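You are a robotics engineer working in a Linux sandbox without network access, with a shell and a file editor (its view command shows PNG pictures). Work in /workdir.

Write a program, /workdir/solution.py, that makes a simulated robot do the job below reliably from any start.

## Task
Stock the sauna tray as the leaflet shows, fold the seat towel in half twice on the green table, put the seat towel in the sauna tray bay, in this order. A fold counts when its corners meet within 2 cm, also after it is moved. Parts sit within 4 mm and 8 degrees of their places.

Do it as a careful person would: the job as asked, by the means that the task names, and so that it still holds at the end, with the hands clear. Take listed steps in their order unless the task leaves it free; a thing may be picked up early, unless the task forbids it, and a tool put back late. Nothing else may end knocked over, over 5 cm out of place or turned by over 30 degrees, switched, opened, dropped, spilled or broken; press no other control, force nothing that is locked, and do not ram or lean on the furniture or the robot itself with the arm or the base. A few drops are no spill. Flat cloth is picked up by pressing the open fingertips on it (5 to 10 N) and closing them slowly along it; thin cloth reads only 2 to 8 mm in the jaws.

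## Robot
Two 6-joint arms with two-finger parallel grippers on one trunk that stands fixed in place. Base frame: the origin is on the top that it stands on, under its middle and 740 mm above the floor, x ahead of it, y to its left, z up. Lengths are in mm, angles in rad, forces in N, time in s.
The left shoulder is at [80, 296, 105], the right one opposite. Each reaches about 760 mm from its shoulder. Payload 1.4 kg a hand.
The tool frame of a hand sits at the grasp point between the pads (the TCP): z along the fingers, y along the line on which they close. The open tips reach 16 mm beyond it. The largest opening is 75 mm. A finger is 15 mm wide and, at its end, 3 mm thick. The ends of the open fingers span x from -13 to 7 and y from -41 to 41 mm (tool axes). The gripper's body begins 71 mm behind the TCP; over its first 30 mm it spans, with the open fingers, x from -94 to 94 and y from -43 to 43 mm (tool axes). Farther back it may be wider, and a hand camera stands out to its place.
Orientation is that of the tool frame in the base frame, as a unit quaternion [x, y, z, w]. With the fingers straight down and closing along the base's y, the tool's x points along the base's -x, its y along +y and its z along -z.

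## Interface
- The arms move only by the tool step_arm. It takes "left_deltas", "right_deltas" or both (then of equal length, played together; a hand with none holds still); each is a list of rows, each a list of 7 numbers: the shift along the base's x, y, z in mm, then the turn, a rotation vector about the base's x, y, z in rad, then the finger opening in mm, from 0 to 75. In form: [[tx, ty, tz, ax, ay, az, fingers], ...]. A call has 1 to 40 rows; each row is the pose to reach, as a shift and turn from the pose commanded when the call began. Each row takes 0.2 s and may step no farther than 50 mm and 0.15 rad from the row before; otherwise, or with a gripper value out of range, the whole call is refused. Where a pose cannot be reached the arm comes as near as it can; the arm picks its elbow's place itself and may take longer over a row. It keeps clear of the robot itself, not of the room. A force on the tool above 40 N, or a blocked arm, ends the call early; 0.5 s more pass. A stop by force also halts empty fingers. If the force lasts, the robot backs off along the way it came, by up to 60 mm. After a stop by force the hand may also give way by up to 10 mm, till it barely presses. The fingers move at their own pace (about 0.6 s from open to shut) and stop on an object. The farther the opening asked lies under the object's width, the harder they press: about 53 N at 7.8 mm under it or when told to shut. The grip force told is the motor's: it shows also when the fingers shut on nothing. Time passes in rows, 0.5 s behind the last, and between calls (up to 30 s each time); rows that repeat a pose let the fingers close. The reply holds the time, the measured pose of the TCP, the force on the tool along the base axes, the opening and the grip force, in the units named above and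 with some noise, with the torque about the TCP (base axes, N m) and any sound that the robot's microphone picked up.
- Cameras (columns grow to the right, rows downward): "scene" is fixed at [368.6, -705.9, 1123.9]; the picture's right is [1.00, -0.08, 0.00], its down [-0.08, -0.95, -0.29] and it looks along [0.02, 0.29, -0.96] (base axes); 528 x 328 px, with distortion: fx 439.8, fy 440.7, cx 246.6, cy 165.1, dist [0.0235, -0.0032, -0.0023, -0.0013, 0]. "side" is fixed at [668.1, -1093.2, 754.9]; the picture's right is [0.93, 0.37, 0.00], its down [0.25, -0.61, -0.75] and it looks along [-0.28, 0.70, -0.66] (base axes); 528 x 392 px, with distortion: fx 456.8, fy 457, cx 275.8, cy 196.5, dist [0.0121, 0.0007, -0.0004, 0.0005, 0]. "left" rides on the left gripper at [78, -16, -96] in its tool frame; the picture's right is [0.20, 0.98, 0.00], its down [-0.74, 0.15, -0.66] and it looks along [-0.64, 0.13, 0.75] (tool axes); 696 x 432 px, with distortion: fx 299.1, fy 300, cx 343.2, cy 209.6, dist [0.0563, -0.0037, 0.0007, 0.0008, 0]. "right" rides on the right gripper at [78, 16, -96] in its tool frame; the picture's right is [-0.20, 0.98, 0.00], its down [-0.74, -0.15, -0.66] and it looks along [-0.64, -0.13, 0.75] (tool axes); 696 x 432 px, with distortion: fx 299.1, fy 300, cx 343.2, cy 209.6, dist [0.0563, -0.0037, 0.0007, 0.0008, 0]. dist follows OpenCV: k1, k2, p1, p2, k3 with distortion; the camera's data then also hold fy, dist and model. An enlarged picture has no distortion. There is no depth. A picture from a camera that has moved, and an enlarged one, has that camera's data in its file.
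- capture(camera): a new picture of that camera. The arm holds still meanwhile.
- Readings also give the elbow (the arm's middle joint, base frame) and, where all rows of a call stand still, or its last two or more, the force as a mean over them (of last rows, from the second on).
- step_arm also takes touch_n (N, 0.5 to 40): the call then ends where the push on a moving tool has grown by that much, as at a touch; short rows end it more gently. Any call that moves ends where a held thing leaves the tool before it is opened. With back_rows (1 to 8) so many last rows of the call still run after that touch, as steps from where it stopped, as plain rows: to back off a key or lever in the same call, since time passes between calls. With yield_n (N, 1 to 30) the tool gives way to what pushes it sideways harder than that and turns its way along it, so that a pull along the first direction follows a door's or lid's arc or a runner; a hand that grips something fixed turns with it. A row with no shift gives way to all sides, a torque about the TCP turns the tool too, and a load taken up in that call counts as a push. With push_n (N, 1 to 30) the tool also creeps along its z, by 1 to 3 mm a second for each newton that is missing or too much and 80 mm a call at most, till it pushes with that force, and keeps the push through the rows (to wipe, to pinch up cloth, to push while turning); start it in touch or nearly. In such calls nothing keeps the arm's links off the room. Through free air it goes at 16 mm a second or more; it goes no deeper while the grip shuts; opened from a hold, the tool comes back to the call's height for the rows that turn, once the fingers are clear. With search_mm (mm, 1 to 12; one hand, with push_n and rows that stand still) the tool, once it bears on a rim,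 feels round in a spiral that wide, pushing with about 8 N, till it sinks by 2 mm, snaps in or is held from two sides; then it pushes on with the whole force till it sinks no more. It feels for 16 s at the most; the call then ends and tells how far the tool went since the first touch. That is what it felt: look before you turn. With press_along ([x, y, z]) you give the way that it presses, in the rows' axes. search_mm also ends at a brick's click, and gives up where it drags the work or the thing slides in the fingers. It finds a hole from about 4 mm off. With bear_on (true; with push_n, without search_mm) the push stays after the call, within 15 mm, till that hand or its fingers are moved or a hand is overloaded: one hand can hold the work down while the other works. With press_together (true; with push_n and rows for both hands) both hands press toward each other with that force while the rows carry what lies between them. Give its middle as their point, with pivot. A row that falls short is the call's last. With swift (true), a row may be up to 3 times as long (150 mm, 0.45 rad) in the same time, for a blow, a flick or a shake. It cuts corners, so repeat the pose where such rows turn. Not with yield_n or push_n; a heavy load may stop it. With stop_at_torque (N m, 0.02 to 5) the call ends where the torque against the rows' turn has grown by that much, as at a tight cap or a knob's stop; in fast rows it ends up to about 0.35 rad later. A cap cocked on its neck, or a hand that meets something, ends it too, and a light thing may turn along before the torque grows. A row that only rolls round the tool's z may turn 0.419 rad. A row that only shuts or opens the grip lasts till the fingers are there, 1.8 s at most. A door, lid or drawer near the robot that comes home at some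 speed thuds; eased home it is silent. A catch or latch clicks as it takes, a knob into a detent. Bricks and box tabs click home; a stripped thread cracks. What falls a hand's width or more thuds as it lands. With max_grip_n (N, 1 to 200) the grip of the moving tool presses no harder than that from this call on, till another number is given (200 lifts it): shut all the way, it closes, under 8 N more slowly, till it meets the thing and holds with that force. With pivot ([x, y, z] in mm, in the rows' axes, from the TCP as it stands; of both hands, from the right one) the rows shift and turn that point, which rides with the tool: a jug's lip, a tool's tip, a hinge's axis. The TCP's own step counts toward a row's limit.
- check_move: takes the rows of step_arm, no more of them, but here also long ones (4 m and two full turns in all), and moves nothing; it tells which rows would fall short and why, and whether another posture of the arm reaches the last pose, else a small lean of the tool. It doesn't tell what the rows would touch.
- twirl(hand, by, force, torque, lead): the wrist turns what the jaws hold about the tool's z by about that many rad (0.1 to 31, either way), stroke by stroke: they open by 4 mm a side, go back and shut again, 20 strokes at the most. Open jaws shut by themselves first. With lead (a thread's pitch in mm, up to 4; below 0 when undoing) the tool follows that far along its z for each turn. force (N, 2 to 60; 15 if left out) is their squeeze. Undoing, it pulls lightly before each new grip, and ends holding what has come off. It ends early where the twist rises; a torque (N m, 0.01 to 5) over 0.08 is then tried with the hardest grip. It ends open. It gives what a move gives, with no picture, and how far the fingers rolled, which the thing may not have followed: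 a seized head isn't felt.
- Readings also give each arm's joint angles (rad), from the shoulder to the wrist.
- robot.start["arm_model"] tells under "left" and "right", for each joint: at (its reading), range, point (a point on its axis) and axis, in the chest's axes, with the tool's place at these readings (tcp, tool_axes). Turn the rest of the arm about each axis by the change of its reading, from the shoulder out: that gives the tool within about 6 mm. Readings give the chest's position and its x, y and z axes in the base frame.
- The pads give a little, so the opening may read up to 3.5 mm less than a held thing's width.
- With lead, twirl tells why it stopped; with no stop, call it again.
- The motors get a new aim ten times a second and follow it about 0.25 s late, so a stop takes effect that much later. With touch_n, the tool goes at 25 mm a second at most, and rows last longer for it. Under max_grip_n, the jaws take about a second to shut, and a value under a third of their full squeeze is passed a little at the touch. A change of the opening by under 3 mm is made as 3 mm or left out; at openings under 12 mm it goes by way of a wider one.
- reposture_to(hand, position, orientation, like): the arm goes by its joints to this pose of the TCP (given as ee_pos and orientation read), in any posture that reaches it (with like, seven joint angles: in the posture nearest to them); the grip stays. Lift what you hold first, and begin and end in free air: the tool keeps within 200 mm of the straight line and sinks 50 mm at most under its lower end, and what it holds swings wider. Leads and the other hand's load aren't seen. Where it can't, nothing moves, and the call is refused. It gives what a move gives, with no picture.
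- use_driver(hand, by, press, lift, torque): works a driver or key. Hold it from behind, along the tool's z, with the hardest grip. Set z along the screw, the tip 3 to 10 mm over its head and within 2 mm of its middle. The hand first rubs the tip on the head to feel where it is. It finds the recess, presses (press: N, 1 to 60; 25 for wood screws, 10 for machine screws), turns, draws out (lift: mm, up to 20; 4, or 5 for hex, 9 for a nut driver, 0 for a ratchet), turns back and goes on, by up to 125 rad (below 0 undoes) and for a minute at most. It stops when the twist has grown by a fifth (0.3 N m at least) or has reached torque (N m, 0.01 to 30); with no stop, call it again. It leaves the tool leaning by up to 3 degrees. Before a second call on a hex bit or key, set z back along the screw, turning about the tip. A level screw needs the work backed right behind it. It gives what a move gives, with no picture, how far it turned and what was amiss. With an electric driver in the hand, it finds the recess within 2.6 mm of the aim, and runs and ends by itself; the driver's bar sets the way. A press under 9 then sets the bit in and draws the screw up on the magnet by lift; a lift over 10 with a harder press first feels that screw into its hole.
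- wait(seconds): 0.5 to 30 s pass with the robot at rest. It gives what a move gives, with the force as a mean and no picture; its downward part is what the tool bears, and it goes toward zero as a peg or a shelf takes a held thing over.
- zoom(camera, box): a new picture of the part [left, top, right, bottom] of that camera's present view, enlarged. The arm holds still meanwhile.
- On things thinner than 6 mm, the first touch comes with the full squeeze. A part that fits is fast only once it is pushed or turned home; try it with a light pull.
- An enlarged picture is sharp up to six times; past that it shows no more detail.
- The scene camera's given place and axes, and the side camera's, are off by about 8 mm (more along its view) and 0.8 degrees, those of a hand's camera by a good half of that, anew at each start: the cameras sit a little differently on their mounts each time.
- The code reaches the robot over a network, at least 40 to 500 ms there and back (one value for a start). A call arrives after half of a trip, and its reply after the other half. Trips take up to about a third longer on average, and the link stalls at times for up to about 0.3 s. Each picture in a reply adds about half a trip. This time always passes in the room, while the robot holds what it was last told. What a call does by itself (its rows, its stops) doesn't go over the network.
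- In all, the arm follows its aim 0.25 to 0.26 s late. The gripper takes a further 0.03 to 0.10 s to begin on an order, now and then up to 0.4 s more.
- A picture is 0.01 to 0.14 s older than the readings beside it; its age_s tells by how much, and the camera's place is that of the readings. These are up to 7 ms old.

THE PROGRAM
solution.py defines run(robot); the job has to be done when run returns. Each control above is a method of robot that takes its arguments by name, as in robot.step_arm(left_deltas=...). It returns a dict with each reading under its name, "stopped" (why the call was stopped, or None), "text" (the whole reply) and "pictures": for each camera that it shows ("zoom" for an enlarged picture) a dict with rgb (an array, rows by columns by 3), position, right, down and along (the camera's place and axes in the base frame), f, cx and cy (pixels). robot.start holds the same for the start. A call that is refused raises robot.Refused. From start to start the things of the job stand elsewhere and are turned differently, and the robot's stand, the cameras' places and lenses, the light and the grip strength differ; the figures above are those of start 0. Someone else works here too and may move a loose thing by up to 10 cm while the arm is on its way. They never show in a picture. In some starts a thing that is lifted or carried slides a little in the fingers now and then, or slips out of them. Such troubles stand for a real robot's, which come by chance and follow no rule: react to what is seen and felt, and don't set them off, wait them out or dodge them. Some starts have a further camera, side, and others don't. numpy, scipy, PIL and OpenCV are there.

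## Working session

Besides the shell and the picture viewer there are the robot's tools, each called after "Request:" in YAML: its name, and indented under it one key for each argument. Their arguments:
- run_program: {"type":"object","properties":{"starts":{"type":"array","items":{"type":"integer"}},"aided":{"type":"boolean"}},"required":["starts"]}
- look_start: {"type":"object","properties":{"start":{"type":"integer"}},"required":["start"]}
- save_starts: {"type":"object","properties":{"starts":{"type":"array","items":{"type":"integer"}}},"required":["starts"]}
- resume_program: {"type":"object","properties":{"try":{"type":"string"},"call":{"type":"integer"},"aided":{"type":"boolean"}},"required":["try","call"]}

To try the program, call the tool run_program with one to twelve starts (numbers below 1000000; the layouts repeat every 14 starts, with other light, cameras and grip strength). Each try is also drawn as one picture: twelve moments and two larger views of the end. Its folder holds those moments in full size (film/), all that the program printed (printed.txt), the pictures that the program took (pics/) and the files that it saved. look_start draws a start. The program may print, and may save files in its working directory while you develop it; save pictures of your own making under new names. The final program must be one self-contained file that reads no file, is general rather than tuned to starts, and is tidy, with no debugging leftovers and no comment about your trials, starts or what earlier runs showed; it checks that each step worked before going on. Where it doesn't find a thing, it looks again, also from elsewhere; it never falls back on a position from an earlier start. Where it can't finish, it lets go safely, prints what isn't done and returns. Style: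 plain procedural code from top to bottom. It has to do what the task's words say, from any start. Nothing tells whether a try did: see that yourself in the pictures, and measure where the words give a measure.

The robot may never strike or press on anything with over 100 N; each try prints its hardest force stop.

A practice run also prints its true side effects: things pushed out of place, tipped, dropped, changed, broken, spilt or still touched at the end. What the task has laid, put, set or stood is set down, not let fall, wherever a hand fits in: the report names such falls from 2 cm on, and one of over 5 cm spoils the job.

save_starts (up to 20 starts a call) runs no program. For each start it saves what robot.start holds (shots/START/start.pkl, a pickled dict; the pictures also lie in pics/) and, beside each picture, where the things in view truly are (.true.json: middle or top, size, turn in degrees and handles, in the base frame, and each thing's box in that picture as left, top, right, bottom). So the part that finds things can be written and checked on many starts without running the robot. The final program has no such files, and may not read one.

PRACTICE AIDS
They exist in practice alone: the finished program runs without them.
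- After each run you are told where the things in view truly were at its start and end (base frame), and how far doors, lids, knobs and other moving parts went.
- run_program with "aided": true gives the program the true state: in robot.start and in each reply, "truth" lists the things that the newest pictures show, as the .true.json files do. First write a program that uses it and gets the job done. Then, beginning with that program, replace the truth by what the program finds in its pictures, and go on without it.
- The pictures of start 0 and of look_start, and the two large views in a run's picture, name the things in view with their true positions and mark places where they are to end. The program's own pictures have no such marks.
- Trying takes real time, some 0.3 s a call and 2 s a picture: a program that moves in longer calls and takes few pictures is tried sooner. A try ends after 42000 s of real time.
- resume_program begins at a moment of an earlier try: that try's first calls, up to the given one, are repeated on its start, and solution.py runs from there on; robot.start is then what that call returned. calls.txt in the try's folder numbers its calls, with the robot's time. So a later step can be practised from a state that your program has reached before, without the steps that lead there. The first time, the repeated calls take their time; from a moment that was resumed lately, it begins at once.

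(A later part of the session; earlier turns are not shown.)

```bash
cd /workdir && cat dev/src/10_geometry.py dev/src/15_body.py dev/src/40_arms.py dev/src/50_planning.py
```

```text
"""Stock the sauna tray, fold the seat towel in half twice and lay it in the tray's bay.

Lengths are in mm, angles in rad. A pose is a 4 x 4 matrix; most helpers also take stacks of them.
"""
from types import SimpleNamespace

import cv2
import numpy as np
from numpy.linalg import inv, norm
from scipy.optimize import least_squares
from scipy.spatial.transform import Rotation


# ---------------------------------------------------------------- poses

def turn(axis, angle):
    """A rotation about x, y or z (axis 0, 1 or 2)."""
    angle = np.asarray(angle, float)
    i, j = (axis + 1) % 3, (axis + 2) % 3
    T = np.zeros(angle.shape + (4, 4))
    T[..., axis, axis] = T[..., 3, 3] = 1
    T[..., i, i] = T[..., j, j] = np.cos(angle)
    T[..., j, i] = np.sin(angle)
    T[..., i, j] = -np.sin(angle)
    return T


def shift(x, y, z):
    point = np.stack(np.broadcast_arrays(x, y, z), -1)
    T = np.tile(np.eye(4), point.shape[:-1] + (1, 1))
    T[..., :3, 3] = point
    return T


def to_pose(vector):
    """The pose for a shift and a rotation vector."""
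    vector = np.asarray(vector, float)
    T = shift(vector[..., 0], vector[..., 1], vector[..., 2])
    T[..., :3, :3] = Rotation.from_rotvec(vector[..., 3:].reshape(-1, 3)).as_matrix().reshape(T[..., :3, :3].shape)
    return T


def to_vector(T):
    rotation = Rotation.from_matrix(T[..., :3, :3].reshape(-1, 3, 3)).as_rotvec()
    return np.concatenate([T[..., :3, 3], rotation.reshape(T.shape[:-2] + (3,))], -1)


def apply(T, points):
    return points @ np.swapaxes(T[..., :3, :3], -1, -2) + T[..., None, :3, 3]


def unit(vector):
    return vector / np.maximum(norm(vector, axis=-1, keepdims=True), 1e-9)


def heading(vector):
    return np.arctan2(vector[..., 1], vector[..., 0])


def grid(*axes):
    """Every combination of the given values, one in a row."""
    return np.stack(np.meshgrid(*axes, indexing="ij"), -1).reshape(-1, len(axes)).astype(float)


def blend(start, end, steps):
    """Poses on the straight line from start to end, both included."""
    share = np.linspace(0, 1, steps + 1)[:, None]
    poses = to_pose(share * to_vector(inv(start) @ end))
    return start @ poses


# ---------------------------------------------------------------- the arms

SIDE = {"left": -1.0, "right": 1.0}
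OTHER = {"left": "right", "right": "left"}
JOINT_LOW = np.array([-2.583, -1.536, 0.5, -1.536, 0.1, -2.059])
JOINT_HIGH = np.array([3.019, 2.059, 3.054, 1.536, 3.04, 2.059])
UPPER_ARM, FOREARM, WRIST_DROP, TOOL_OFFSET = 264.0, (245.0, 60.0), 74.0, (44.0, 166.3)
DOWN = turn(1, np.pi)


def arm_foot(hand):
    return np.array([60.0, -300.0 * SIDE[hand], 105.0])


def links(hand, q):
    """The poses of upper arm, forearm, wrist and tool for the joint angles q."""
    side = SIDE[hand]
    upper = shift(*arm_foot(hand)) @ turn(2, side * q[..., 0]) @ shift(20, 0, 0) @ turn(1, q[..., 1])
    fore = upper @ shift(0, 0, UPPER_ARM) @ turn(1, q[..., 2] - np.pi / 2)
    wrist = fore @ shift(FOREARM[0], 0, FOREARM[1]) @ turn(1, q[..., 3] - np.pi / 2)
    tool = wrist @ shift(0, 0, -WRIST_DROP) @ turn(0, side * (np.pi / 2 - q[..., 4])) @ turn(2, -side * q[..., 5])
    return upper, fore, wrist, tool @ shift(-TOOL_OFFSET[0], 0, -TOOL_OFFSET[1]) @ DOWN


def inverse_kinematics(hand, T):
    """The elbow-up joint angles for a tool pose; NaN where it is out of reach."""
    side = SIDE[hand]
    wrist = T[..., :3, :] @ np.array([-TOOL_OFFSET[0], 0, -TOOL_OFFSET[1], 1]) - arm_foot(hand)
    yaw = heading(wrist)
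    M = turn(2, -yaw) @ T @ DOWN
    pitch = np.arctan2(M[..., 0, 2], M[..., 2, 2])
    sway = np.arcsin(np.clip(M[..., 1, 2], -1, 1))
    roll = np.arctan2(M[..., 1, 0], M[..., 1, 1])
    out = norm(wrist[..., :2], axis=-1) - 20 + WRIST_DROP * np.sin(pitch)
    up = wrist[..., 2] + WRIST_DROP * np.cos(pitch)
    fore = norm(FOREARM)
    cosine = (out ** 2 + up ** 2 - UPPER_ARM ** 2 - fore ** 2) / (2 * UPPER_ARM * fore)
    bend = np.arccos(np.where(abs(cosine) < 1, cosine, np.nan))
    shoulder = np.arctan2(out, up) - np.arctan2(fore * np.sin(bend), UPPER_ARM + fore * np.cos(bend))
    elbow = bend + np.arctan2(FOREARM[1], FOREARM[0])
    return np.stack([side * yaw, shoulder, elbow, pitch - shoulder - elbow + np.pi,
                     np.pi / 2 + side * sway, -side * roll], -1)


def joint_room(q):
    """How far the joints stay from their limits."""
    return np.nan_to_num(np.minimum(q - JOINT_LOW, JOINT_HIGH - q).min(-1), nan=-1.0)


def tool_at(point, yaw, tilt, roll=0.0):
    """Fingers down at a point, tipped forward by tilt towards the heading yaw, then rolled."""
    point = np.asarray(point, float)
    place = shift(point[..., 0], point[..., 1], point[..., 2])
    return place @ turn(2, yaw) @ turn(1, -np.asarray(tilt)) @ turn(2, roll) @ DOWN


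def spheres(start, end, count):
    """Rows of centre and radius along a line."""
    return np.linspace(start, end, count, dtype=float)


def moved(T, balls):
    centres = apply(T, balls[:, :3])
    return np.concatenate([centres, np.broadcast_to(balls[:, 3:], centres.shape[:-1] + (1,))], -1)


def hand_spheres(hand, opening):
    """The convex pieces of a hand in its tool frame, each as rows of centre and radius."""
    slices = [(14, -8, 2, 3), (4, -16, 3, 3), (-8, -27, 5, 4), (-22, -39, 7, 4), (-38, -56, 10, 4), (-55, -82, 13, 4)]
    finger = [spheres((7 - r, opening / 2 + r, z, r), (back + r, opening / 2 + r, z, r), n) for z, back, r, n in slices]
    fingers = [np.vstack(rows) * [1, side, 1, 1] for side in (-1, 1) for rows in (finger[:4], finger[3:])]
    rail = np.c_[grid(np.linspace(-82, -7, 4), np.linspace(-31, 31, 4), [-82]), np.full(16, 15)]
    motor = np.vstack([spheres((-44, 0, -112, 32), (-44, 0, -170, 38), 4), spheres((-80, -14, -108, 17), (-80, 14, -108, 17), 2)])
    camera = np.array([[86, 17 * SIDE[hand], -110, 20.0]])
    return fingers + [rail, motor, camera, spheres((-10, 0, -125, 8), (75, 14 * SIDE[hand], -122, 8), 7)]


# Upper arm, forearm and wrist in their own frames, and the foot that they stand on.
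LINK_SPHERES = [np.vstack([[0, 0, 0, 54], np.c_[grid([0], [-14, 14], np.linspace(38, UPPER_ARM, 7)), np.full(14, 33)]]),
                np.vstack([spheres((0, 0, 0, 45), (60, 0, 60, 42), 3), spheres((100, 0, 60, 38), (245, 0, 60, 40), 5)]),
                np.vstack([spheres((0, 0, 0, 40), (65, 0, -WRIST_DROP, 40), 4), [[25, 0, -WRIST_DROP, 38]]])]
FOOT_SPHERES = spheres((0, 0, -75, 55), (0, 0, 0, 55), 3)


# ---------------------------------------------------------------- the real arms and their cameras

class Trouble(Exception):
    """A step did not work."""


# An arm's errors: offsets of its six joints, a shift of its foot, and shift and turn of its camera on the mount.
ERROR_SPREAD = np.r_[[0.012] * 3, [0.04] * 3, [4] * 3, 4, 4, 7, [0.008] * 3]
MID_POSTURE = np.array([-0.2, 0.07, 1.73, 1.34, 1.57, -0.2])


def foot_shift(hand, errors):
    """The foot's shift, reckoned so that the joints' offsets leave the tool in place in the middle of its reach."""
    drift = links(hand, MID_POSTURE + errors[:6])[3] - links(hand, MID_POSTURE)[3]
    return shift(*errors[6:9] - drift[:3, 3])


def true_links(job, hand, q):
    errors = job.arms[hand].errors
    return foot_shift(hand, errors) @ np.array(links(hand, q + errors[:6]))


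def joints_for(job, hand, T):
    """The joint readings at which the tool truly has this pose."""
    errors = job.arms[hand].errors
    return inverse_kinematics(hand, inv(foot_shift(hand, errors)) @ T) - errors[:6]


def joints_now(job, hand):
    return np.delete(job.reading[hand + "_joint angles"], 2)


def tool_now(job, hand):
    return true_links(job, hand, joints_now(job, hand))[3]


def mount(job, hand):
    return job.arms[hand].mount @ to_pose(job.arms[hand].errors[9:])


def gap(job, hand):
    return job.reading[hand + "_finger_gap"]


def holding(job):
    """Whether the right hand's opening still fits the part that it took."""
    return job.load is not None and job.load.width - 6 < gap(job, "right") < job.load.width + 3


def body_now(job, hand):
    """The convex pieces of an arm as it stands."""
    *arm, tool = true_links(job, hand, joints_now(job, hand))
    pieces = [moved(T, balls) for T, balls in zip(arm, LINK_SPHERES)] + [moved(shift(*arm_foot(hand)), FOOT_SPHERES)]
    return [moved(tool, balls) for balls in hand_spheres(hand, gap(job, hand))] + pieces


def play(job, paths, openings=None, **options):
    """Run paths of joint readings, one row for each posture. Gives why they were stopped, if they were."""
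    count = len(next(iter(paths.values())))
    for first in range(0, count, 20):
        rows = {}
        for hand, path in paths.items():
            start, poses = links(hand, joints_now(job, hand))[3], links(hand, path[first:first + 20])[3]
            fingers = np.broadcast_to((openings or {}).get(hand, job.arms[hand].opening), count)[first:first + 20]
            rows[hand] = np.c_[poses[:, :3, 3] - start[:3, 3], to_vector(poses @ inv(start))[:, 3:], fingers]
            job.arms[hand].opening = fingers[-1]
        lead = int(max(max(norm(row[0, :3]) / 48, norm(row[0, 3:6]) / 0.14) for row in rows.values()))
        ramp = np.c_[np.outer(np.arange(1, lead + 1) / (lead + 1), np.ones(6)), np.ones(lead)]
        deltas = {hand + "_deltas": np.vstack([ramp * row[0], row]).tolist() for hand, row in rows.items()}
        job.reading = job.robot.step_arm(**deltas, **options)
        if job.load and not holding(job):
            raise Trouble(f"the {job.load.name} slipped in the fingers")
        if job.reading["stopped"]:
            return job.reading["stopped"]
    return None


def paced(paths, step):
    """The paths in as many even rows as it takes for no tool to go faster than step in a row."""
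    length = 0
    for hand, path in paths.items():
        poses = links(hand, path)[3]
        moves = to_vector(inv(poses[:-1]) @ poses[1:])
        turns = np.maximum(norm(moves[:, 3:], axis=1), 0.7 * abs(np.diff(path, axis=0)).max(1))
        length = np.maximum(length, np.maximum(norm(moves[:, :3], axis=1), 320 * turns) + 1e-6)
    along = np.r_[0, np.cumsum(length)]
    at = np.linspace(0, along[-1], int(along[-1] / step) + 2)[1:]
    return {hand: np.stack([np.interp(at, along, joint) for joint in path.T], 1) for hand, path in paths.items()}


def reachable(job, hand, poses):
    """The joint path through these tool poses."""
    path = joints_for(job, hand, poses)
    if np.maximum(joint_room(path), joint_room(path + [0, 0, 0.2, 0, 0, 0])).min() < -0.02:
        raise Trouble(f"the {hand} hand can't reach along its way")
    return path


def straight(job, hand, *goals):
    """The joint path that takes the tool along straight lines through these poses."""
    corners = [tool_now(job, hand), *goals]
    return reachable(job, hand, np.vstack([blend(a, b, 12) for a, b in zip(corners, corners[1:])]))


def follow(job, paths, step=30, openings=None):
    """Go along joint paths on which nothing should be met."""
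    stopped = play(job, paced(paths, step), openings)
    if stopped:
        raise Trouble(f"the arm {stopped.split(';')[0]}")
    for hand, path in paths.items():
        if norm((true_links(job, hand, path[-1])[3] - tool_now(job, hand))[:3, 3]) > 30:
            raise Trouble(f"the {hand} arm fell short of its goal")


def settle(job, hand, goal, tolerance=0.8, tries=4):
    """Make up for the joints' friction till the tool stands at the goal."""
    for _ in range(tries):
        error = to_vector(inv(goal) @ tool_now(job, hand))
        if max(norm(error[:3]), 80 * norm(error[3:])) < tolerance:
            break
        follow(job, {hand: straight(job, hand, goal)}, 15)


def set_fingers(job, hand, openings, **options):
    openings = np.atleast_1d(openings)
    return play(job, {hand: np.tile(joints_now(job, hand), (len(openings), 1))}, {hand: openings}, **options)


def look(job, camera, points=None):
    """A view from a camera, enlarged on the points if there are any, with its true pose and the robot masked out."""
    if points is None:
        view = make_view(job.robot.capture(camera=camera)["pictures"][camera])
    else:
        whole = job.cameras[camera]
        whole.pose = job.scene_pose if camera == "scene" else tool_now(job, camera) @ mount(job, camera)
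        pixels = np.clip(project(whole, points), 0, whole.size)
        half = whole.size / 2 * np.clip((np.ptp(pixels, axis=0) / whole.size).max(), 1 / 6, 1)
        middle = np.clip((pixels.min(0) + pixels.max(0)) / 2, half, whole.size - half)
        box = np.clip(np.r_[middle - half, middle + half], 0, np.tile(whole.size, 2)).tolist()
        view = make_view(job.robot.zoom(camera=camera, box=box)["pictures"]["zoom"])
    view.pose = job.scene_pose if camera == "scene" else tool_now(job, camera) @ mount(job, camera)
    if points is not None:
        view.scale = view.lens[0, 0] / norm(np.mean(points, 0) - view.pose[:3, 3])
    directions = unit(grid(*[(-1, 0, 1)] * 3))
    for hand in SIDE:
        pieces = body_now(job, hand)
        for balls in pieces[:5] if hand == camera else pieces:
            margin = 1.5 if hand == camera else 10
            hide(view, (balls[:, None, :3] + (balls[:, None, 3:] + margin) * directions).reshape(-1, 3))
    return view


# ---------------------------------------------------------------- keeping clear

def solid(pose, size, radius=0.0):
    """A box with rounded upright edges that stands on the pose."""
    return SimpleNamespace(inverse=inv(pose @ shift(0, 0, size[2] / 2)).astype(np.float32),
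                           half=np.float32(size) / 2, radius=np.float32(radius))


def part_solid(name, pose):
    part = PARTS[name]
    return solid(pose, part.size, part.size[0] / 2 if part.round else 2)


def pocket_pose(job, name):
    return job.tray @ shift(*PARTS[name].pocket, TRAY_FLOOR)


def tray_solids(job):
    """The block with the pockets and the three walls of the bay."""
    width, depth, top = TRAY_SIZE
    wall, block = (width - BAY_SIZE[0]) / 2, depth / 2 + BAY_MIDDLE[1] - BAY_SIZE[1] / 2
    boxes = [(0, (block - depth) / 2, width, block), (0, (depth - wall) / 2, width, wall),
             ((width - wall) / 2, 0, wall, depth), ((wall - width) / 2, 0, wall, depth)]
    return [solid(job.tray @ shift(x, y, 0), (*size, top)) for x, y, *size in boxes]


def ground(job, points):
    """The height of table, bay or pocket block under the points."""
    flat = (points[..., :2] - job.tray[:2, 3]) @ job.tray[:2, :2]
    in_bay = (abs(flat - BAY_MIDDLE) < np.array(BAY_SIZE) / 2).all(-1)
    return np.where(in_bay, TRAY_FLOOR, TRAY_SIZE[2] * (abs(flat) < np.array(TRAY_SIZE[:2]) / 2).all(-1))


def solids_but(job, *names):
    """The room, the tray, the towel and the parts, without the named ones. A lost part may be in its pocket."""
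    lying = [name for name in PARTS if not job.load or name != job.load.name]
    things = {name: part_solid(name, job.poses.get(name, pocket_pose(job, name))) for name in lying}
    things.update(job.fixtures, towel=job.towel)
    return [thing for name, thing in things.items() if thing and name not in names] + tray_solids(job)


def distance(balls, solids):
    """How far each set of spheres stays from the solids."""
    centres = balls[..., :3].reshape(-1, 3).astype(np.float32)
    nearest = np.full(len(centres), 200, np.float32)
    for thing in solids:
        x, y, z = abs(thing.inverse[:3, :3] @ centres.T + thing.inverse[:3, 3:]) - thing.half[:, None]
        x, y = x + thing.radius, y + thing.radius
        flat = np.sqrt(np.maximum(x, 0) ** 2 + np.maximum(y, 0) ** 2) + np.minimum(np.maximum(x, y), 0) - thing.radius
        outside = np.sqrt(np.maximum(flat, 0) ** 2 + np.maximum(z, 0) ** 2)
        nearest = np.minimum(nearest, outside + np.minimum(np.maximum(flat, z), 0))
    return (nearest.reshape(balls.shape[:-1]) - balls[..., 3]).min(-1)


def apart(balls, others):
    """How far each set of spheres stays from another."""
    a, b = balls[..., :3], others[..., :3]
    squares = (a ** 2).sum(-1)[..., None] + (b ** 2).sum(-1)[..., None, :] - 2 * a @ np.swapaxes(b, -1, -2)
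    return (np.sqrt(np.maximum(squares, 0)) - balls[..., 3:] - others[..., None, :, 3]).min((-1, -2))


def own_clearance(job, hand, q, opening, solids, load=None):
    """How far the arm and its load (spheres in the tool's frame) stay from solids and itself; and all its spheres."""
    upper, fore, wrist, tool = true_links(job, hand, np.nan_to_num(q))
    fingers = moved(tool, np.vstack(hand_spheres(hand, opening) + ([] if load is None else [load])))
    base = moved(upper, LINK_SPHERES[0])
    arm = np.concatenate([fingers, moved(fore, LINK_SPHERES[1]), moved(wrist, LINK_SPHERES[2])], -2)
    return np.min([distance(arm, solids), 2 * distance(base[..., 1:, :], solids),
                   apart(fingers, base[..., LINK_SPHERES[0][:, 2] < 180, :]) - 2,
                   apart(fingers, moved(shift(*arm_foot(hand)), FOOT_SPHERES)) + 3,
                   400 * joint_room(q)], 0), np.concatenate([arm, base], -2)


def clearance(job, hand, q, opening, solids, load=None):
    """How far the arm and its load stay from everything, in each posture."""
    room, whole = own_clearance(job, hand, q, opening, solids, load)
    floor = np.minimum(ground(job, whole[..., 0, :]), TRAY_FLOOR)
    other = np.vstack(body_now(job, OTHER[hand])[4:])[::2]
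    return np.min([room, (whole[..., 2] - whole[..., 3]).min(-1) + 6 - floor, apart(whole[..., ::3, :], other) - 15], 0)


def stations(path):
    """Postures along a joint path, closer together near its ends, and about how far the tool has gone at each."""
    along = 350 * np.r_[0, np.cumsum(norm(np.diff(path, axis=0) * [1, 1, 1, 0.7, 0.7, 0.4], axis=1))] + np.linspace(0, 1, len(path))
    near = np.minimum([0, 4, 10, 19, 32], along[-1] * np.arange(5) / 26)
    at = np.r_[near, np.linspace(near[-1], along[-1] - near[-1], 22)[1:-1], along[-1] - near[::-1]]
    return np.c_[np.stack([np.interp(at, along, joint) for joint in path.T], 1), at]


def route(job, hand, start, goal, opening, solids, load=None):
    """A joint path that bends round whatever stands between two postures."""
    share = np.linspace(0, 1, 41)
    line = start + np.sin(share[:, None] * np.pi / 2) ** 2 * (goal - start)
    bends = np.sin(np.pi * np.outer(share, [1, 2, 3]))
    ends = clearance(job, hand, line[[0, -1]], opening, solids, load)
    if ends[1] < -3:
        raise Trouble(f"no room for the {hand} arm at its goal")
    rng, best = np.random.default_rng(0), np.zeros((3, 6))
    for attempt, spread in enumerate([0, 0.06, 0.12, 0.08, 0.04, 0.03] + [0.3, 0.15, 0.08, 0.04] * 5):
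        weights = best * rng.uniform(0.7, 1, (50 if spread else 1, 1, 1))
        weights += spread * rng.normal(size=weights.shape) * [[1], [0.5], [0.3]]
        weights[0] = best
        paths = np.array([stations(path) for path in line + bends @ weights])
        paths, gone = paths[..., :6], paths[..., 6]
        wanted = np.minimum(np.minimum(ends[0] + 0.25 * gone, ends[1] + 0.25 * (gone[:, -1:] - gone)), 28)
        room = clearance(job, hand, paths, opening, solids, load)
        lack = np.maximum(wanted - room, 0) + 3 * np.maximum(np.minimum(wanted, 8) - room, 0)
        tool = true_links(job, hand, paths)[3][..., :3, 3]
        risk = np.maximum(tool[..., 2] - 320, 0) / 10 + (0 if load is None else np.maximum(40 - on_table(job, tool), 0) / 5)
        i = ((lack ** 2 + risk ** 2).sum(1) + 300 * (weights ** 2).sum((1, 2))).argmin()
        best, enough = weights[i], 25 if attempt == 0 else 6 if attempt == 25 else 16
        if (attempt == 0 or attempt % 4 == 1 < attempt) and (room[i] > np.minimum(wanted[i] - 4, enough)).all():
            if clearance(job, hand, paced({hand: paths[i]}, 8)[hand], opening, solids, load).min() > min(*ends, 8) - 2.5:
                return paths[i]
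    raise Trouble(f"no free way for the {hand} arm")


def travel(job, hand, goal, opening=None, load=None):
    """Take the arm to a posture; an opening is made on the way."""
    wide = max(gap(job, hand), opening or 0)
    path = route(job, hand, joints_now(job, hand), goal, wide, solids_but(job), load)
    follow(job, {hand: path}, 33, None if opening is None else {hand: opening})


def viewpoints(job, hand, point, near, far, steep=False):
    """Postures, in no order, in which the hand is well clear and its camera sees a point past the fingers."""
    low, high = [-0.7, -0.6, -1.1, near, -0.3, -0.5], [0.7, 1.0, 1.1, far, 0.3, -0.2]
    if steep:
        low, high = [-0.7, -0.6, -1.9, near, -0.55, -0.45], [0.7, 1.2, 1.9, far, 0.55, -0.2]
    yaw, tilt, roll, reach, column, row = np.random.default_rng(1).uniform(low, high, (12000 if steep else 2500, 6)).T
    tools = tool_at(np.zeros((len(yaw), 3)), heading(point - arm_foot(hand)) + yaw, tilt, roll)
    sight_line = reach[:, None] * unit(np.c_[column, row, np.ones(len(row))])
    tools[:, :3, 3] = point - apply(tools @ mount(job, hand), sight_line[:, None])[:, 0]
    q = joints_for(job, hand, tools)
    slope = ((tools @ mount(job, hand))[:, 2, 3] - point[2]) / reach
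    usable = (joint_room(q) > 0.1) & (q[:, 1] > -0.6) & (tools[:, 2, 3] > 140)
    q = q[usable][np.argsort(-slope[usable])[:400 if steep else None]]
    room = clearance(job, hand, q, 75, solids_but(job))
    q = q[room > np.clip(room.max(initial=0) - 8, 10, 35)]
    if not len(q):
        raise Trouble(f"the {hand} camera can't get a view")
    return q


def nearest(postures, q):
    return postures[abs(postures - q).max(1).argmin()]
```

```bash
cd /workdir && cat dev/src/60_survey.py
```

```text
# ---------------------------------------------------------------- finding things

PARKED = {"right": np.array([-2.3, -0.2, 1.4, 1.0, 1.57, 0.0]), "left": np.array([0.75, -0.85, 1.8, 1.3, 1.57, 0.0])}
HEADINGS = np.arange(24) * np.pi / 12


def level(pose):
    """The pose set upright on the table."""
    return shift(pose[0, 3], pose[1, 3], 0) @ turn(2, heading(pose[:3, 0]))


def middle_of(thing, pose):
    return apply(pose, np.array([[0, 0, thing.size[2] / 2]]))[..., 0, :]


def around(thing, pose, margin):
    """The corners of a box that encloses the thing with a margin."""
    return apply(pose, grid([-1, 1], [-1, 1], [-1, 1]) * (thing.size / 2 + margin) + [0, 0, thing.size[2] / 2])


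def resting_doubt(thing, pose, sideways, yaw):
    return doubt_about(pose, shift(*middle_of(thing, pose)), (sideways, sideways, 0.8), (0.006, 0.006, yaw))


def distinct(thing, poses, scores, spacing, count):
    """The best few of the poses that differ from one another by the spacing or more."""
    poses, chosen = poses[np.argsort(-scores)], []
    while len(poses) and len(chosen) < count:
        chosen.append(poses[0])
        poses = poses[norm(around(thing, poses, 0) - around(thing, poses[0], 0), axis=2).max(1) > spacing]
    return chosen


def merit(found):
    return found.colour + found.share


def hide_parts(job, view, behind=None):
    """Mask the known parts, or only those that stand nearer to the camera than the given pose."""
    covered = SimpleNamespace(**vars(view))
    covered.hidden = view.hidden.copy()
    for name, pose in job.poses.items():
        if behind is None or norm((pose - view.pose)[:2, 3]) < norm((behind - view.pose)[:2, 3]) - 1:
            for piece in PARTS[name].pieces:
                hide(covered, apply(pose, piece))
    return covered


def find_tray(job):
    """The tray's pose as the scene camera sees it."""
    view = look(job, "scene")
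    centre = unproject(view, cv2.minMaxLoc(cv2.GaussianBlur(likeness(view, "tray"), (0, 0), 20))[3], 0)
    x, y, yaw = grid(np.arange(-75, 76, 15), np.arange(-75, 76, 15), HEADINGS).T
    poses = shift(centre[0] + x, centre[1] + y, 0) @ turn(2, yaw)
    pose = poses[colour_scores(view, TRAY, poses, 3).argmax()]
    view = hide_parts(job, look(job, "scene", around(TRAY, pose, 40)))
    found = locate(view, TRAY, pose, doubt_about(pose, view.pose, 6, 0.012) + resting_doubt(TRAY, pose, 12, 0.08))
    if found.share < 0.55:
        raise Trouble("the tray is not to be seen")
    return found.pose


def note_room(job, view):
    """Add what the view shows of the table's top and of the wall at its edge."""
    green = cv2.morphologyEx(np.uint8((likeness(view, "table") > 0.6) & (view.hidden == 0)), cv2.MORPH_OPEN, np.ones((7, 7)))
    wall = cv2.morphologyEx(np.uint8(likeness(view, "wall") > 0.7) & np.uint8(view.colour[..., 0] > 0.68), cv2.MORPH_OPEN, np.ones((3, 3)))
    pixels = np.argwhere(green - cv2.erode(green, None))[:, ::-1]
    points = unproject(view, pixels, 0)[:, :2]
    close = (norm(points, axis=1) < 1300) & (norm(points - view.pose[:2, 3], axis=1) < 2.5 * view.pose[2, 3])
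    walled = cv2.dilate(wall, np.ones((15, 15)))[pixels[:, 1], pixels[:, 0]] > 0
    job.table = cv2.convexHull(np.vstack([job.table, points[close]]).astype(np.float32))[:, 0]
    job.wall_foot = np.vstack([job.wall_foot, points[close & walled & (norm(points, axis=1) < 850)]])
    if len(job.wall_foot) > 30:
        foot = np.unique(np.round(job.wall_foot / 5), axis=0) * 5
        a, b = foot[np.random.default_rng(0).integers(len(foot), size=(2, 200))]
        across = unit(b - a + 0.1)[:, ::-1] * [1, -1]
        near = abs(foot @ across.T - (a * across).sum(1)) < 10
        dx, dy, x, y = cv2.fitLine(np.float32(foot[near[:, near.sum(0).argmax()]]), cv2.DIST_L2, 0, 0.01, 0.01)[:, 0]
        along = np.array([dx, dy]) * np.sign(dx * y - dy * x)
        job.fixtures["wall"] = solid(shift(x, y, -100) @ turn(2, heading(along)) @ shift(0, 200, 0), (4000, 400, 2000))


def on_table(job, points):
    """How far inside the table's known top the points lie."""
    outward = unit(np.roll(job.table, -1, 0) - job.table)[:, ::-1] * [1, -1]
    return ((job.table * outward).sum(1) - points[..., :2] @ outward.T).min(-1)


def find_leaflet(job, view):
    x, y, yaw = grid(np.arange(-200, 1100, 30), np.arange(-900, 900, 30), HEADINGS).T
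    poses = shift(x, y, 0) @ turn(2, yaw) @ turn(0, LEAFLET_LEAN)
    white = sample(cv2.blur(likeness(view, "paper"), (25, 25)), project(view, middle_of(LEAFLET, poses))[:, None])[:, 0]
    facing = (unit(poses[:, :2, 3] - job.tray[:2, 3]) * unit(poses[:, :2, 1])).sum(1)
    poses = poses[(white > 0.3) & (on_table(job, poses[:, :2, 3]) > 0) & (facing > 0.3)]
    found = max((locate(view, LEAFLET, pose, resting_doubt(LEAFLET, pose, 15, 0.1))
                 for pose in distinct(LEAFLET, poses, colour_scores(view, LEAFLET, poses, 2), 60, 4)), key=merit, default=None)
    if not found or found.colour < 0.3:
        raise Trouble("the leaflet is not to be seen")
    job.leaflet = found.pose
    job.fixtures["leaflet"] = solid(found.pose @ shift(0, 40, -30), LEAFLET.size + [0, 80, 30])


def stances(part):
    """The ways in which a part can stand or lie with its middle over the origin."""
    lying = [turn(0, np.pi / 2) @ turn(2, k * np.pi / 2) for k in range(1 if part.round else 4 // len(part.turns))]
    poses = [turn(2, HEADINGS[:24 // len(part.turns)])]
    for T in lying:
        poses.append(shift(0, 0, abs(T[2, :3]) @ part.size / 2) @ turn(2, HEADINGS) @ T @ shift(0, 0, -part.size[2] / 2))
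    return np.vstack(poses)


def candidates(job, view, name, places):
    """Likely poses of a part at some of these places, and their scores."""
    part = PARTS[name]
    places = np.c_[places[:, :2], ground(job, places)]
    others = [part_solid(other, pose) for other, pose in job.poses.items() if other != name] + list(job.fixtures.values())
    places = places[distance(np.c_[places + [0, 0, 9], np.zeros(len(places))][:, None], others) > 8]
    alike = np.max([likeness(view, list(COLOURS)[int(i)]) for i in set(part.skin[:, 7])], 0) * (1 - view.hidden)
    poses = (shift(*places.T)[:, None] @ stances(part)).reshape(-1, 4, 4)
    poses = poses[sample(cv2.blur(alike, (3, 3)), project(view, middle_of(part, poses))[:, None])[:, 0] > 0.4]
    poses = poses[np.argsort(-colour_scores(view, part, poses, 8))[:1200]]
    return poses, colour_scores(view, part, poses) + 0.05 * (poses[:, 2, 2] > 0.5)


def places_round(point, reach, step):
    offsets = np.arange(-reach, reach + 1, step)
    return grid(point[0] + offsets, point[1] + offsets, [0])


def find_near(job, view, name, point, reach):
    """The best sighting of a part within reach of a point, or None."""
    part = PARTS[name]
    poses, scores = candidates(job, view, name, places_round(point, reach, 4 if reach < 30 else 8))
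    sightings = [locate(view, part, pose, resting_doubt(part, pose, 3, 0.12)) for pose in distinct(part, poses, scores, 12, 4)]
    return max(sightings, key=merit, default=None)


def find_parts(job, camera):
    """Look all over the table for the parts whose places are not known; a doubtful sighting is kept as a hint."""
    places = places_round((400, -200), 650, 8)
    places = places[(on_table(job, places) > 0) & (norm(places - arm_foot("right"), axis=1) < 720)]
    whole = hide_parts(job, look(job, camera))
    places = places[norm(places - whole.pose[:3, 3], axis=1) < 2.2 * whole.pose[2, 3]]
    pixels = project(whole, places + [0, 0, 20])
    busy = sample(likeness(whole, "table") + whole.hidden, pixels[:, None], 1)[:, 0] < 0.3
    busy &= distance(np.c_[places + [0, 0, 20], np.zeros(len(places))][:, None], list(job.fixtures.values())) > 0
    tile_size = whole.size / (4.5 if camera == "scene" else 2)
    tiles, views = np.floor(pixels / tile_size), []
    for tile in np.unique(tiles[busy], axis=0):
        if (tiles[busy] == tile).all(1).sum() > 3:
            view = look(job, camera, unproject(whole, (tile + grid([-0.3, 1.3], [-0.3, 1.3])) * tile_size, 20))
            hide(view, around(LEAFLET, job.leaflet, 5))
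            views.append((view, places[(tiles == tile).all(1)]))
    for name in reversed(PARTS):
        if name in job.poses or not views:
            continue
        part, best, best_score = PARTS[name], None, 0
        poses, scores = map(np.concatenate, zip(*[candidates(job, view, name, spots) for view, spots in views]))
        for pose in distinct(part, poses, scores, 1.2 * part.size[2], 7):
            close = hide_parts(job, look(job, camera, around(part, pose, 30)), pose)
            found = find_near(job, close, name, middle_of(part, pose), 16)
            score = merit(found) - 0.12 * (ground(job, middle_of(part, found.pose)) > 0) if found else 0
            if score > best_score:
                best, best_score = found.pose, score
            if best_score > 1.18:
                break
        if best_score > 1.0:
            job.poses[name] = best
        elif best_score > 0.7 and camera == "scene":
            job.hints.append(middle_of(part, best))


def towel_mask(job, view):
    """The pixels of the towel, the patch of beige and blue on the table that has the most blue in it; and of the table."""
    view = hide_parts(job, view)
    hide(view, around(TRAY, job.tray, 3))
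    hide(view, around(LEAFLET, job.leaflet, 12))
    red, blue, light = cv2.split(view.colour)
    ground = unproject(view, np.dstack(np.meshgrid(*map(np.arange, view.size)))[::4, ::4], 0)
    inside = cv2.resize(np.float32(on_table(job, ground)), view.hidden.shape[::-1]) > 0
    green, usable = red + blue < 0.17 - 0.15 * np.minimum(light, 0), inside & (view.hidden == 0)
    cloth = ~green & (light > -0.85) & usable
    size = 2 * int(1.5 * view.scale) + 3
    count, labels = cv2.connectedComponents(cv2.morphologyEx(np.uint8(cloth), cv2.MORPH_OPEN, np.ones((size, size))))
    stripes = np.bincount(labels.ravel(), (np.clip(blue - red - 0.1, 0, 0.3) * (labels > 0)).ravel(), count)
    if stripes.max() < 30 * view.scale ** 2:
        raise Trouble("the towel is not to be seen")
    outlines = cv2.findContours(np.uint8(labels == stripes.argmax()), cv2.RETR_EXTERNAL, cv2.CHAIN_APPROX_NONE)[0]
    return cv2.fillPoly(np.zeros_like(view.hidden), outlines, 1), np.uint8(green & usable)


def see_towel(job, camera):
    """An enlarged view of the towel, and its pixels in it."""
    view = look(job, camera)
    points = unproject(view, np.argwhere(towel_mask(job, view)[0])[:, ::-1], 0)
    view = look(job, camera, grid(*zip(points.min(0) - [70, 70, 0], points.max(0) + [70, 70, 0])))
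    return view, towel_mask(job, view)[0]


def note_towel(job):
    """Note the heap of the towel as a thing to keep clear of."""
    view, mask = see_towel(job, "scene")
    points = unproject(view, np.argwhere(mask)[:, ::-1], 20)
    (x, y), size, degrees = cv2.minAreaRect(np.float32(points[:, :2]))
    job.towel = solid(shift(x, y, 0) @ turn(2, np.radians(degrees)), (size[0] - 15, size[1] - 15, 50), min(size) / 2 - 8)


def fit_arm(job, hand, sightings, tray_spread):
    """Fit the arm's errors, and the tray's place within its spread, to the hand camera's sightings of the tray."""
    q, seen, weights = (np.array(column) for column in zip(*sightings))
    arm, spread = job.arms[hand], np.r_[ERROR_SPREAD, tray_spread]

    def misfit(x):
        arm.errors, (dx, dy, yaw) = np.split(x * spread, [15])
        tray = job.tray @ shift(dx, dy, 0) @ turn(2, yaw)
        off = (weights @ to_vector(inv(tray) @ true_links(job, hand, q)[3] @ mount(job, hand) @ seen)[..., None])[..., 0]
        return np.r_[(off / (1 + (off ** 2).sum(1, keepdims=True) / 20) ** 0.25).ravel(), x]

    result = least_squares(misfit, np.zeros(18))
    good = norm(misfit(result.x)[:-18].reshape(-1, 6), axis=1) < 4.5
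    dx, dy, yaw = result.x[15:] * tray_spread
    return job.tray @ shift(dx, dy, 0) @ turn(2, yaw), good.sum()


def tour(job, hand, postures, count):
    """Stop in turn at so many of the postures, as unlike each other as can be."""
    chosen = [nearest(postures, joints_now(job, hand))]
    while len(chosen) < count:
        chosen.append(postures[norm(postures[:, None] - chosen, axis=2).min(1).argmax()])
    while chosen:
        travel(job, hand, chosen.pop(norm(chosen - joints_now(job, hand), axis=1).argmin()), 75)
        yield joints_now(job, hand)


def calibrate(job):
    """Learn where the right hand truly is by looking at the tray from many sides. Gives the tray's pose that fits best."""
    sightings, tray, good = [], job.tray, 0
    for q in tour(job, "right", viewpoints(job, "right", apply(job.tray, np.array([[0, -50, 30]]))[0], 280, 420), 9):
        view = hide_parts(job, look(job, "right", around(TRAY, tray, 60)))
        found = locate(view, TRAY, tray, doubt_about(tray, view.pose, *((12, 0.055) if good < 4 else (6, 0.015))))
        if found.share > 0.55:
            doubt = 4 * inv(found.information + 1e-6 * np.eye(6)) + doubt_about(tray, view.pose, 0.7, 0.002)
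            sightings.append((q, inv(view.pose) @ found.pose, inv(np.linalg.cholesky(doubt))))
            tray, good = fit_arm(job, "right", sightings, np.array([15, 15, 0.015]))
    if good < 6:
        raise Trouble("the right camera's views of the tray do not agree")
    return tray


def landmarks(view):
    """The rays, in the camera's frame, of the picture's distinctive points, and what each looks like."""
    free = 1 - cv2.dilate(view.hidden, np.ones((25, 25)))
    keys, looks = cv2.SIFT_create(contrastThreshold=0.015).detectAndCompute(np.uint8(view.rgb.mean(2)), free)
    if len(keys) < 2:
        return np.zeros((2, 3)), np.zeros((2, 128))
    flat = (np.array([key.pt for key in keys]) - view.lens[:2, 2]) / view.lens.diagonal()[:2]
    return unit(np.c_[flat, np.ones(len(flat))]), np.sqrt(looks / looks.sum(1, keepdims=True))


def match_arms(job, shots):
    """Fit the left arm's errors so that rays to the same landmark meet. A shot is a hand, its joints and landmarks."""
    pairs = []
    for i, j in zip(*np.triu_indices(len(shots), 1)):
        (rays, looks), (other_rays, other_looks) = shots[i][2], shots[j][2]
        unlike = 2 - 2 * looks @ other_looks.T
        best, (first, second) = unlike.argmin(1), np.sort(unlike, 1)[:, :2].T
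        sure = (first < 0.6 * second) & (unlike.argmin(0)[best] == np.arange(len(best)))
        pairs.append(np.c_[np.tile([i, j], (len(best), 1)), rays, other_rays[best]][sure])
    pairs, right = np.vstack(pairs), job.arms["right"].errors
    which, rays = pairs[:, :2].astype(int), pairs[:, 2:].reshape(-1, 2, 3, 1)

    def misses(x):
        job.arms["left"].errors, job.arms["right"].errors = x[:15] * ERROR_SPREAD, right + 0.15 * x[15:] * ERROR_SPREAD
        cameras = np.array([true_links(job, hand, q)[3] @ mount(job, hand) for hand, q, _ in shots])[which]
        turned = (cameras[..., :3, :3] @ rays)[..., 0]
        normals = np.cross(unit(np.diff(cameras[..., :3, 3], axis=1)), turned)
        return (normals[:, 0] * turned[:, 1]).sum(1) / np.sqrt((normals ** 2).sum((1, 2)) + 1e-3)

    def misfit(x, scale):
        off = misses(x) / scale
        return np.r_[np.sign(off) * np.sqrt(np.log1p(off ** 2) / 2), x]

    x = np.zeros(30)
    for scale in (0.05, 0.015, 0.004):
        x = least_squares(misfit, x, args=(scale,), max_nfev=15).x
    across = np.array([hand for hand, *_ in shots])[which]
    agreeing = (abs(misses(x)) < 0.006)[across[:, 0] != across[:, 1]]
    return agreeing.sum() > max(80, 0.4 * len(agreeing))


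def calibrate_left(job, point):
    """Learn where the left hand truly is from what both cameras see round a point."""
    shots = []
    for reach in (380, 450):
        for hand, count in (("right", 4), ("left", 7)):
            for q in tour(job, hand, viewpoints(job, hand, point, reach - 100, reach + 100, True), count):
                shots.append((hand, q, landmarks(look(job, hand))))
            park(job, hand)
        if match_arms(job, shots):
            return
    raise Trouble("the two hand cameras do not agree")


def shift_world(job, change):
    """Correct all that the scene camera has found by the same small move."""
    job.tray, job.leaflet, job.scene_pose = change @ [job.tray, job.leaflet, job.scene_pose]
    job.poses = {name: change @ pose for name, pose in job.poses.items()}
    job.table, job.wall_foot = (points @ change[:2, :2].T + change[:2, 3] for points in (job.table, job.wall_foot))
    for name, thing in dict(job.fixtures, towel=job.towel).items():
        if name not in ("trunk", "mast"):
            thing.inverse = np.float32(thing.inverse @ inv(change))


def survey(job):
    """Find tray, room and parts with the scene camera; the tray then serves to correct that camera's pose."""
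    seen = find_tray(job)
    job.tray = level(seen)
    job.scene_pose = job.tray @ inv(seen) @ job.scene_pose
    job.table, job.wall_foot = np.zeros((0, 2)), np.zeros((0, 2))
    view = look(job, "scene")
    note_room(job, view)
    find_leaflet(job, view)
    find_parts(job, "scene")
    note_towel(job)


def begin(robot):
    job = SimpleNamespace(robot=robot, reading=robot.start, arms={}, cameras={}, poses={}, fixtures={},
                          stocked=[], barred=[], hints=[], load=None, towel=None, rng=np.random.default_rng(0))
    for camera in ("scene", *SIDE):
        job.cameras[camera] = make_view(robot.capture(camera=camera)["pictures"][camera])
    job.scene_pose = job.cameras["scene"].pose
    for hand in SIDE:
        given = inv(links(hand, joints_now(job, hand))[3]) @ job.cameras[hand].pose
        job.arms[hand] = SimpleNamespace(errors=np.zeros(15), mount=given, opening=75.0)
    job.fixtures.update(trunk=solid(np.eye(4), (110, 110, 110), 55), mast=solid(np.eye(4), (60, 60, 2000), 30))
    return job


def rise(job, hand):
    """Lift the hand straight out of the things on the table, tipping it forward to reach that high."""
    tool = tool_now(job, hand)
    outward = turn(2, heading(tool[:3, 3] - arm_foot(hand)))
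    lifted = outward @ turn(1, -0.9) @ inv(outward) @ tool
    lifted[:3, 3] = tool[:3, 3] + [0, 0, 150]
    follow(job, {hand: straight(job, hand, lifted)})
```

```bash
cd /workdir && ls runs/038_start2 runs/038_start2/pics | head -50; tail -30 runs/038_start2/log.txt | cut -c1-220
```

```text
runs/038_start2:
calls.txt
film
film.png
log.txt
pics
printed.txt
rec.pkl
solution.py

runs/038_start2/pics:
426_right.json
426_right.png
427_scene.json
427_scene.png
428_left.json
428_left.png
429_right.json
429_right.png
431_right.json
431_right.png
435_left.json
435_left.png
447_right.json
447_right.png
458_left.json
458_left.png
459_right.json
459_right.png
462_zoom.json
462_zoom.png
463_zoom.json
463_zoom.png
467_left.json
467_left.png
468_right.json
468_right.png
471_right.json
471_right.png
397 t706   step l 11 d -35.1 6.6 123.1 at 202 65 439 F 0 0 -1 gap 2.4 56.1  
397 t706   step r 11 d -34.9 -4.4 115.4 at 214 -229 426 F -0 0 -2 gap 2.4 56.0  
398 t711   step l 20 d 147.5 -1.0 -144.7 at 349 64 293 F 1 -1 1 gap 2.4 55.8  
398 t711   step r 20 d 142.4 -0.1 -139.3 at 357 -231 285 F -1 1 -2 gap 2.4 56.1  
399 t716   step l 20 d 6.5 -2.6 -171.9 at 357 59 123 F 2 -2 0 gap 2.4 56.1  
399 t716   step r 20 d 5.1 3.0 -165.7 at 361 -227 119 F 1 1 -0 gap 2.4 56.2  
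400 t717   step l 3 d -32.1 0.3 -22.9 at 325 59 99 F 1 -2 0 gap 2.4 55.9  
400 t717   step r 3 d -29.8 -0.8 -21.0 at 332 -227 100 F 2 0 -0 gap 2.4 56.0  
401 t717  outline left 637 TRUE 333 83 82 | 333 -239 93 | 260 -228 3 | 267 108 6 open 0.55
401 t717  corner 261 106 square 92 runs [104 208] true#3 err -6.5 -2.2 -3.5
402 t717  outline right 626 TRUE 333 83 82 | 333 -239 93 | 260 -228 3 | 267 108 6 open 0.55
402 t717  corner 255 -228 square 94 runs [148 220] true#2 err -5.3 0.4 -0.5
403 t720   step l 9 d -48.9 12.9 -55.0 at 275 73 46 F 1 -1 1 gap 2.4 55.8  
403 t720   step r 9 d -52.6 22.4 -56.2 at 279 -206 43 F 1 1 0 gap 2.4 55.7  
404 t722   step l 4 d 1.6 -1.6 -15.0 at 276 73 32 F 0 -1 1 gap 2.4 55.5  
404 t722   step r 4 d -0.1 1.6 -13.0 at 279 -206 32 F 1 1 3 gap 2.4 56.1  
405 t722 GRIP left 0 12.5 0.1 12.9 tcp 281.8 86.8 27.9 TRUE 285 99 15 | 280 -220 26 | 260 -227 3 | 267 108 7 open 0.52
406 t722 GRIP right 1 10.7 -0.8 2.7 tcp 277.0 -209.7 28.6 TRUE 285 99 15 | 280 -220 26 | 260 -227 3 | 267 108 7 open 0.52
406 t722 LET_DOWN
407 t724   step l 4 d -20.3 4.0 -0.3 at 256 77 30 F 1 -1 0 gap 44.3 0.1  
407 t724   step r 4 d -19.6 -4.0 -0.2 at 260 -210 30 F 2 0 -0 gap 43.7 0.0  
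408 t726   step l 6 d -1.5 1.6 71.3 at 257 80 100 F 0 -0 -1 gap 44.0 0.0  
408 t726   step r 6 d -0.2 -0.2 71.4 at 260 -210 99 F 1 0 -0 gap 43.7 0.1  
409 t726  outline left 765 TRUE 266 108 13 | 263 -224 15 | 259 -228 3 | 264 106 6 open 0.52
410 t726  outline right 780 TRUE 266 108 13 | 263 -224 15 | 259 -228 3 | 264 106 6 open 0.52
411 t731   step l 13 d -90.4 121.5 185.7 at 168 201 288 F -1 -0 0 gap 44.0 0.2  
412 t735   step r 17 d -71.4 168.3 159.0 at 187 -42 261 F 1 0 0 gap 43.7 0.0  
413 t735  outline right 575 TRUE 266 108 13 | 263 -224 15 | 259 -228 3 | 264 106 6 open 0.52
413 t735 END
413 t735 END cpu 1 8
```

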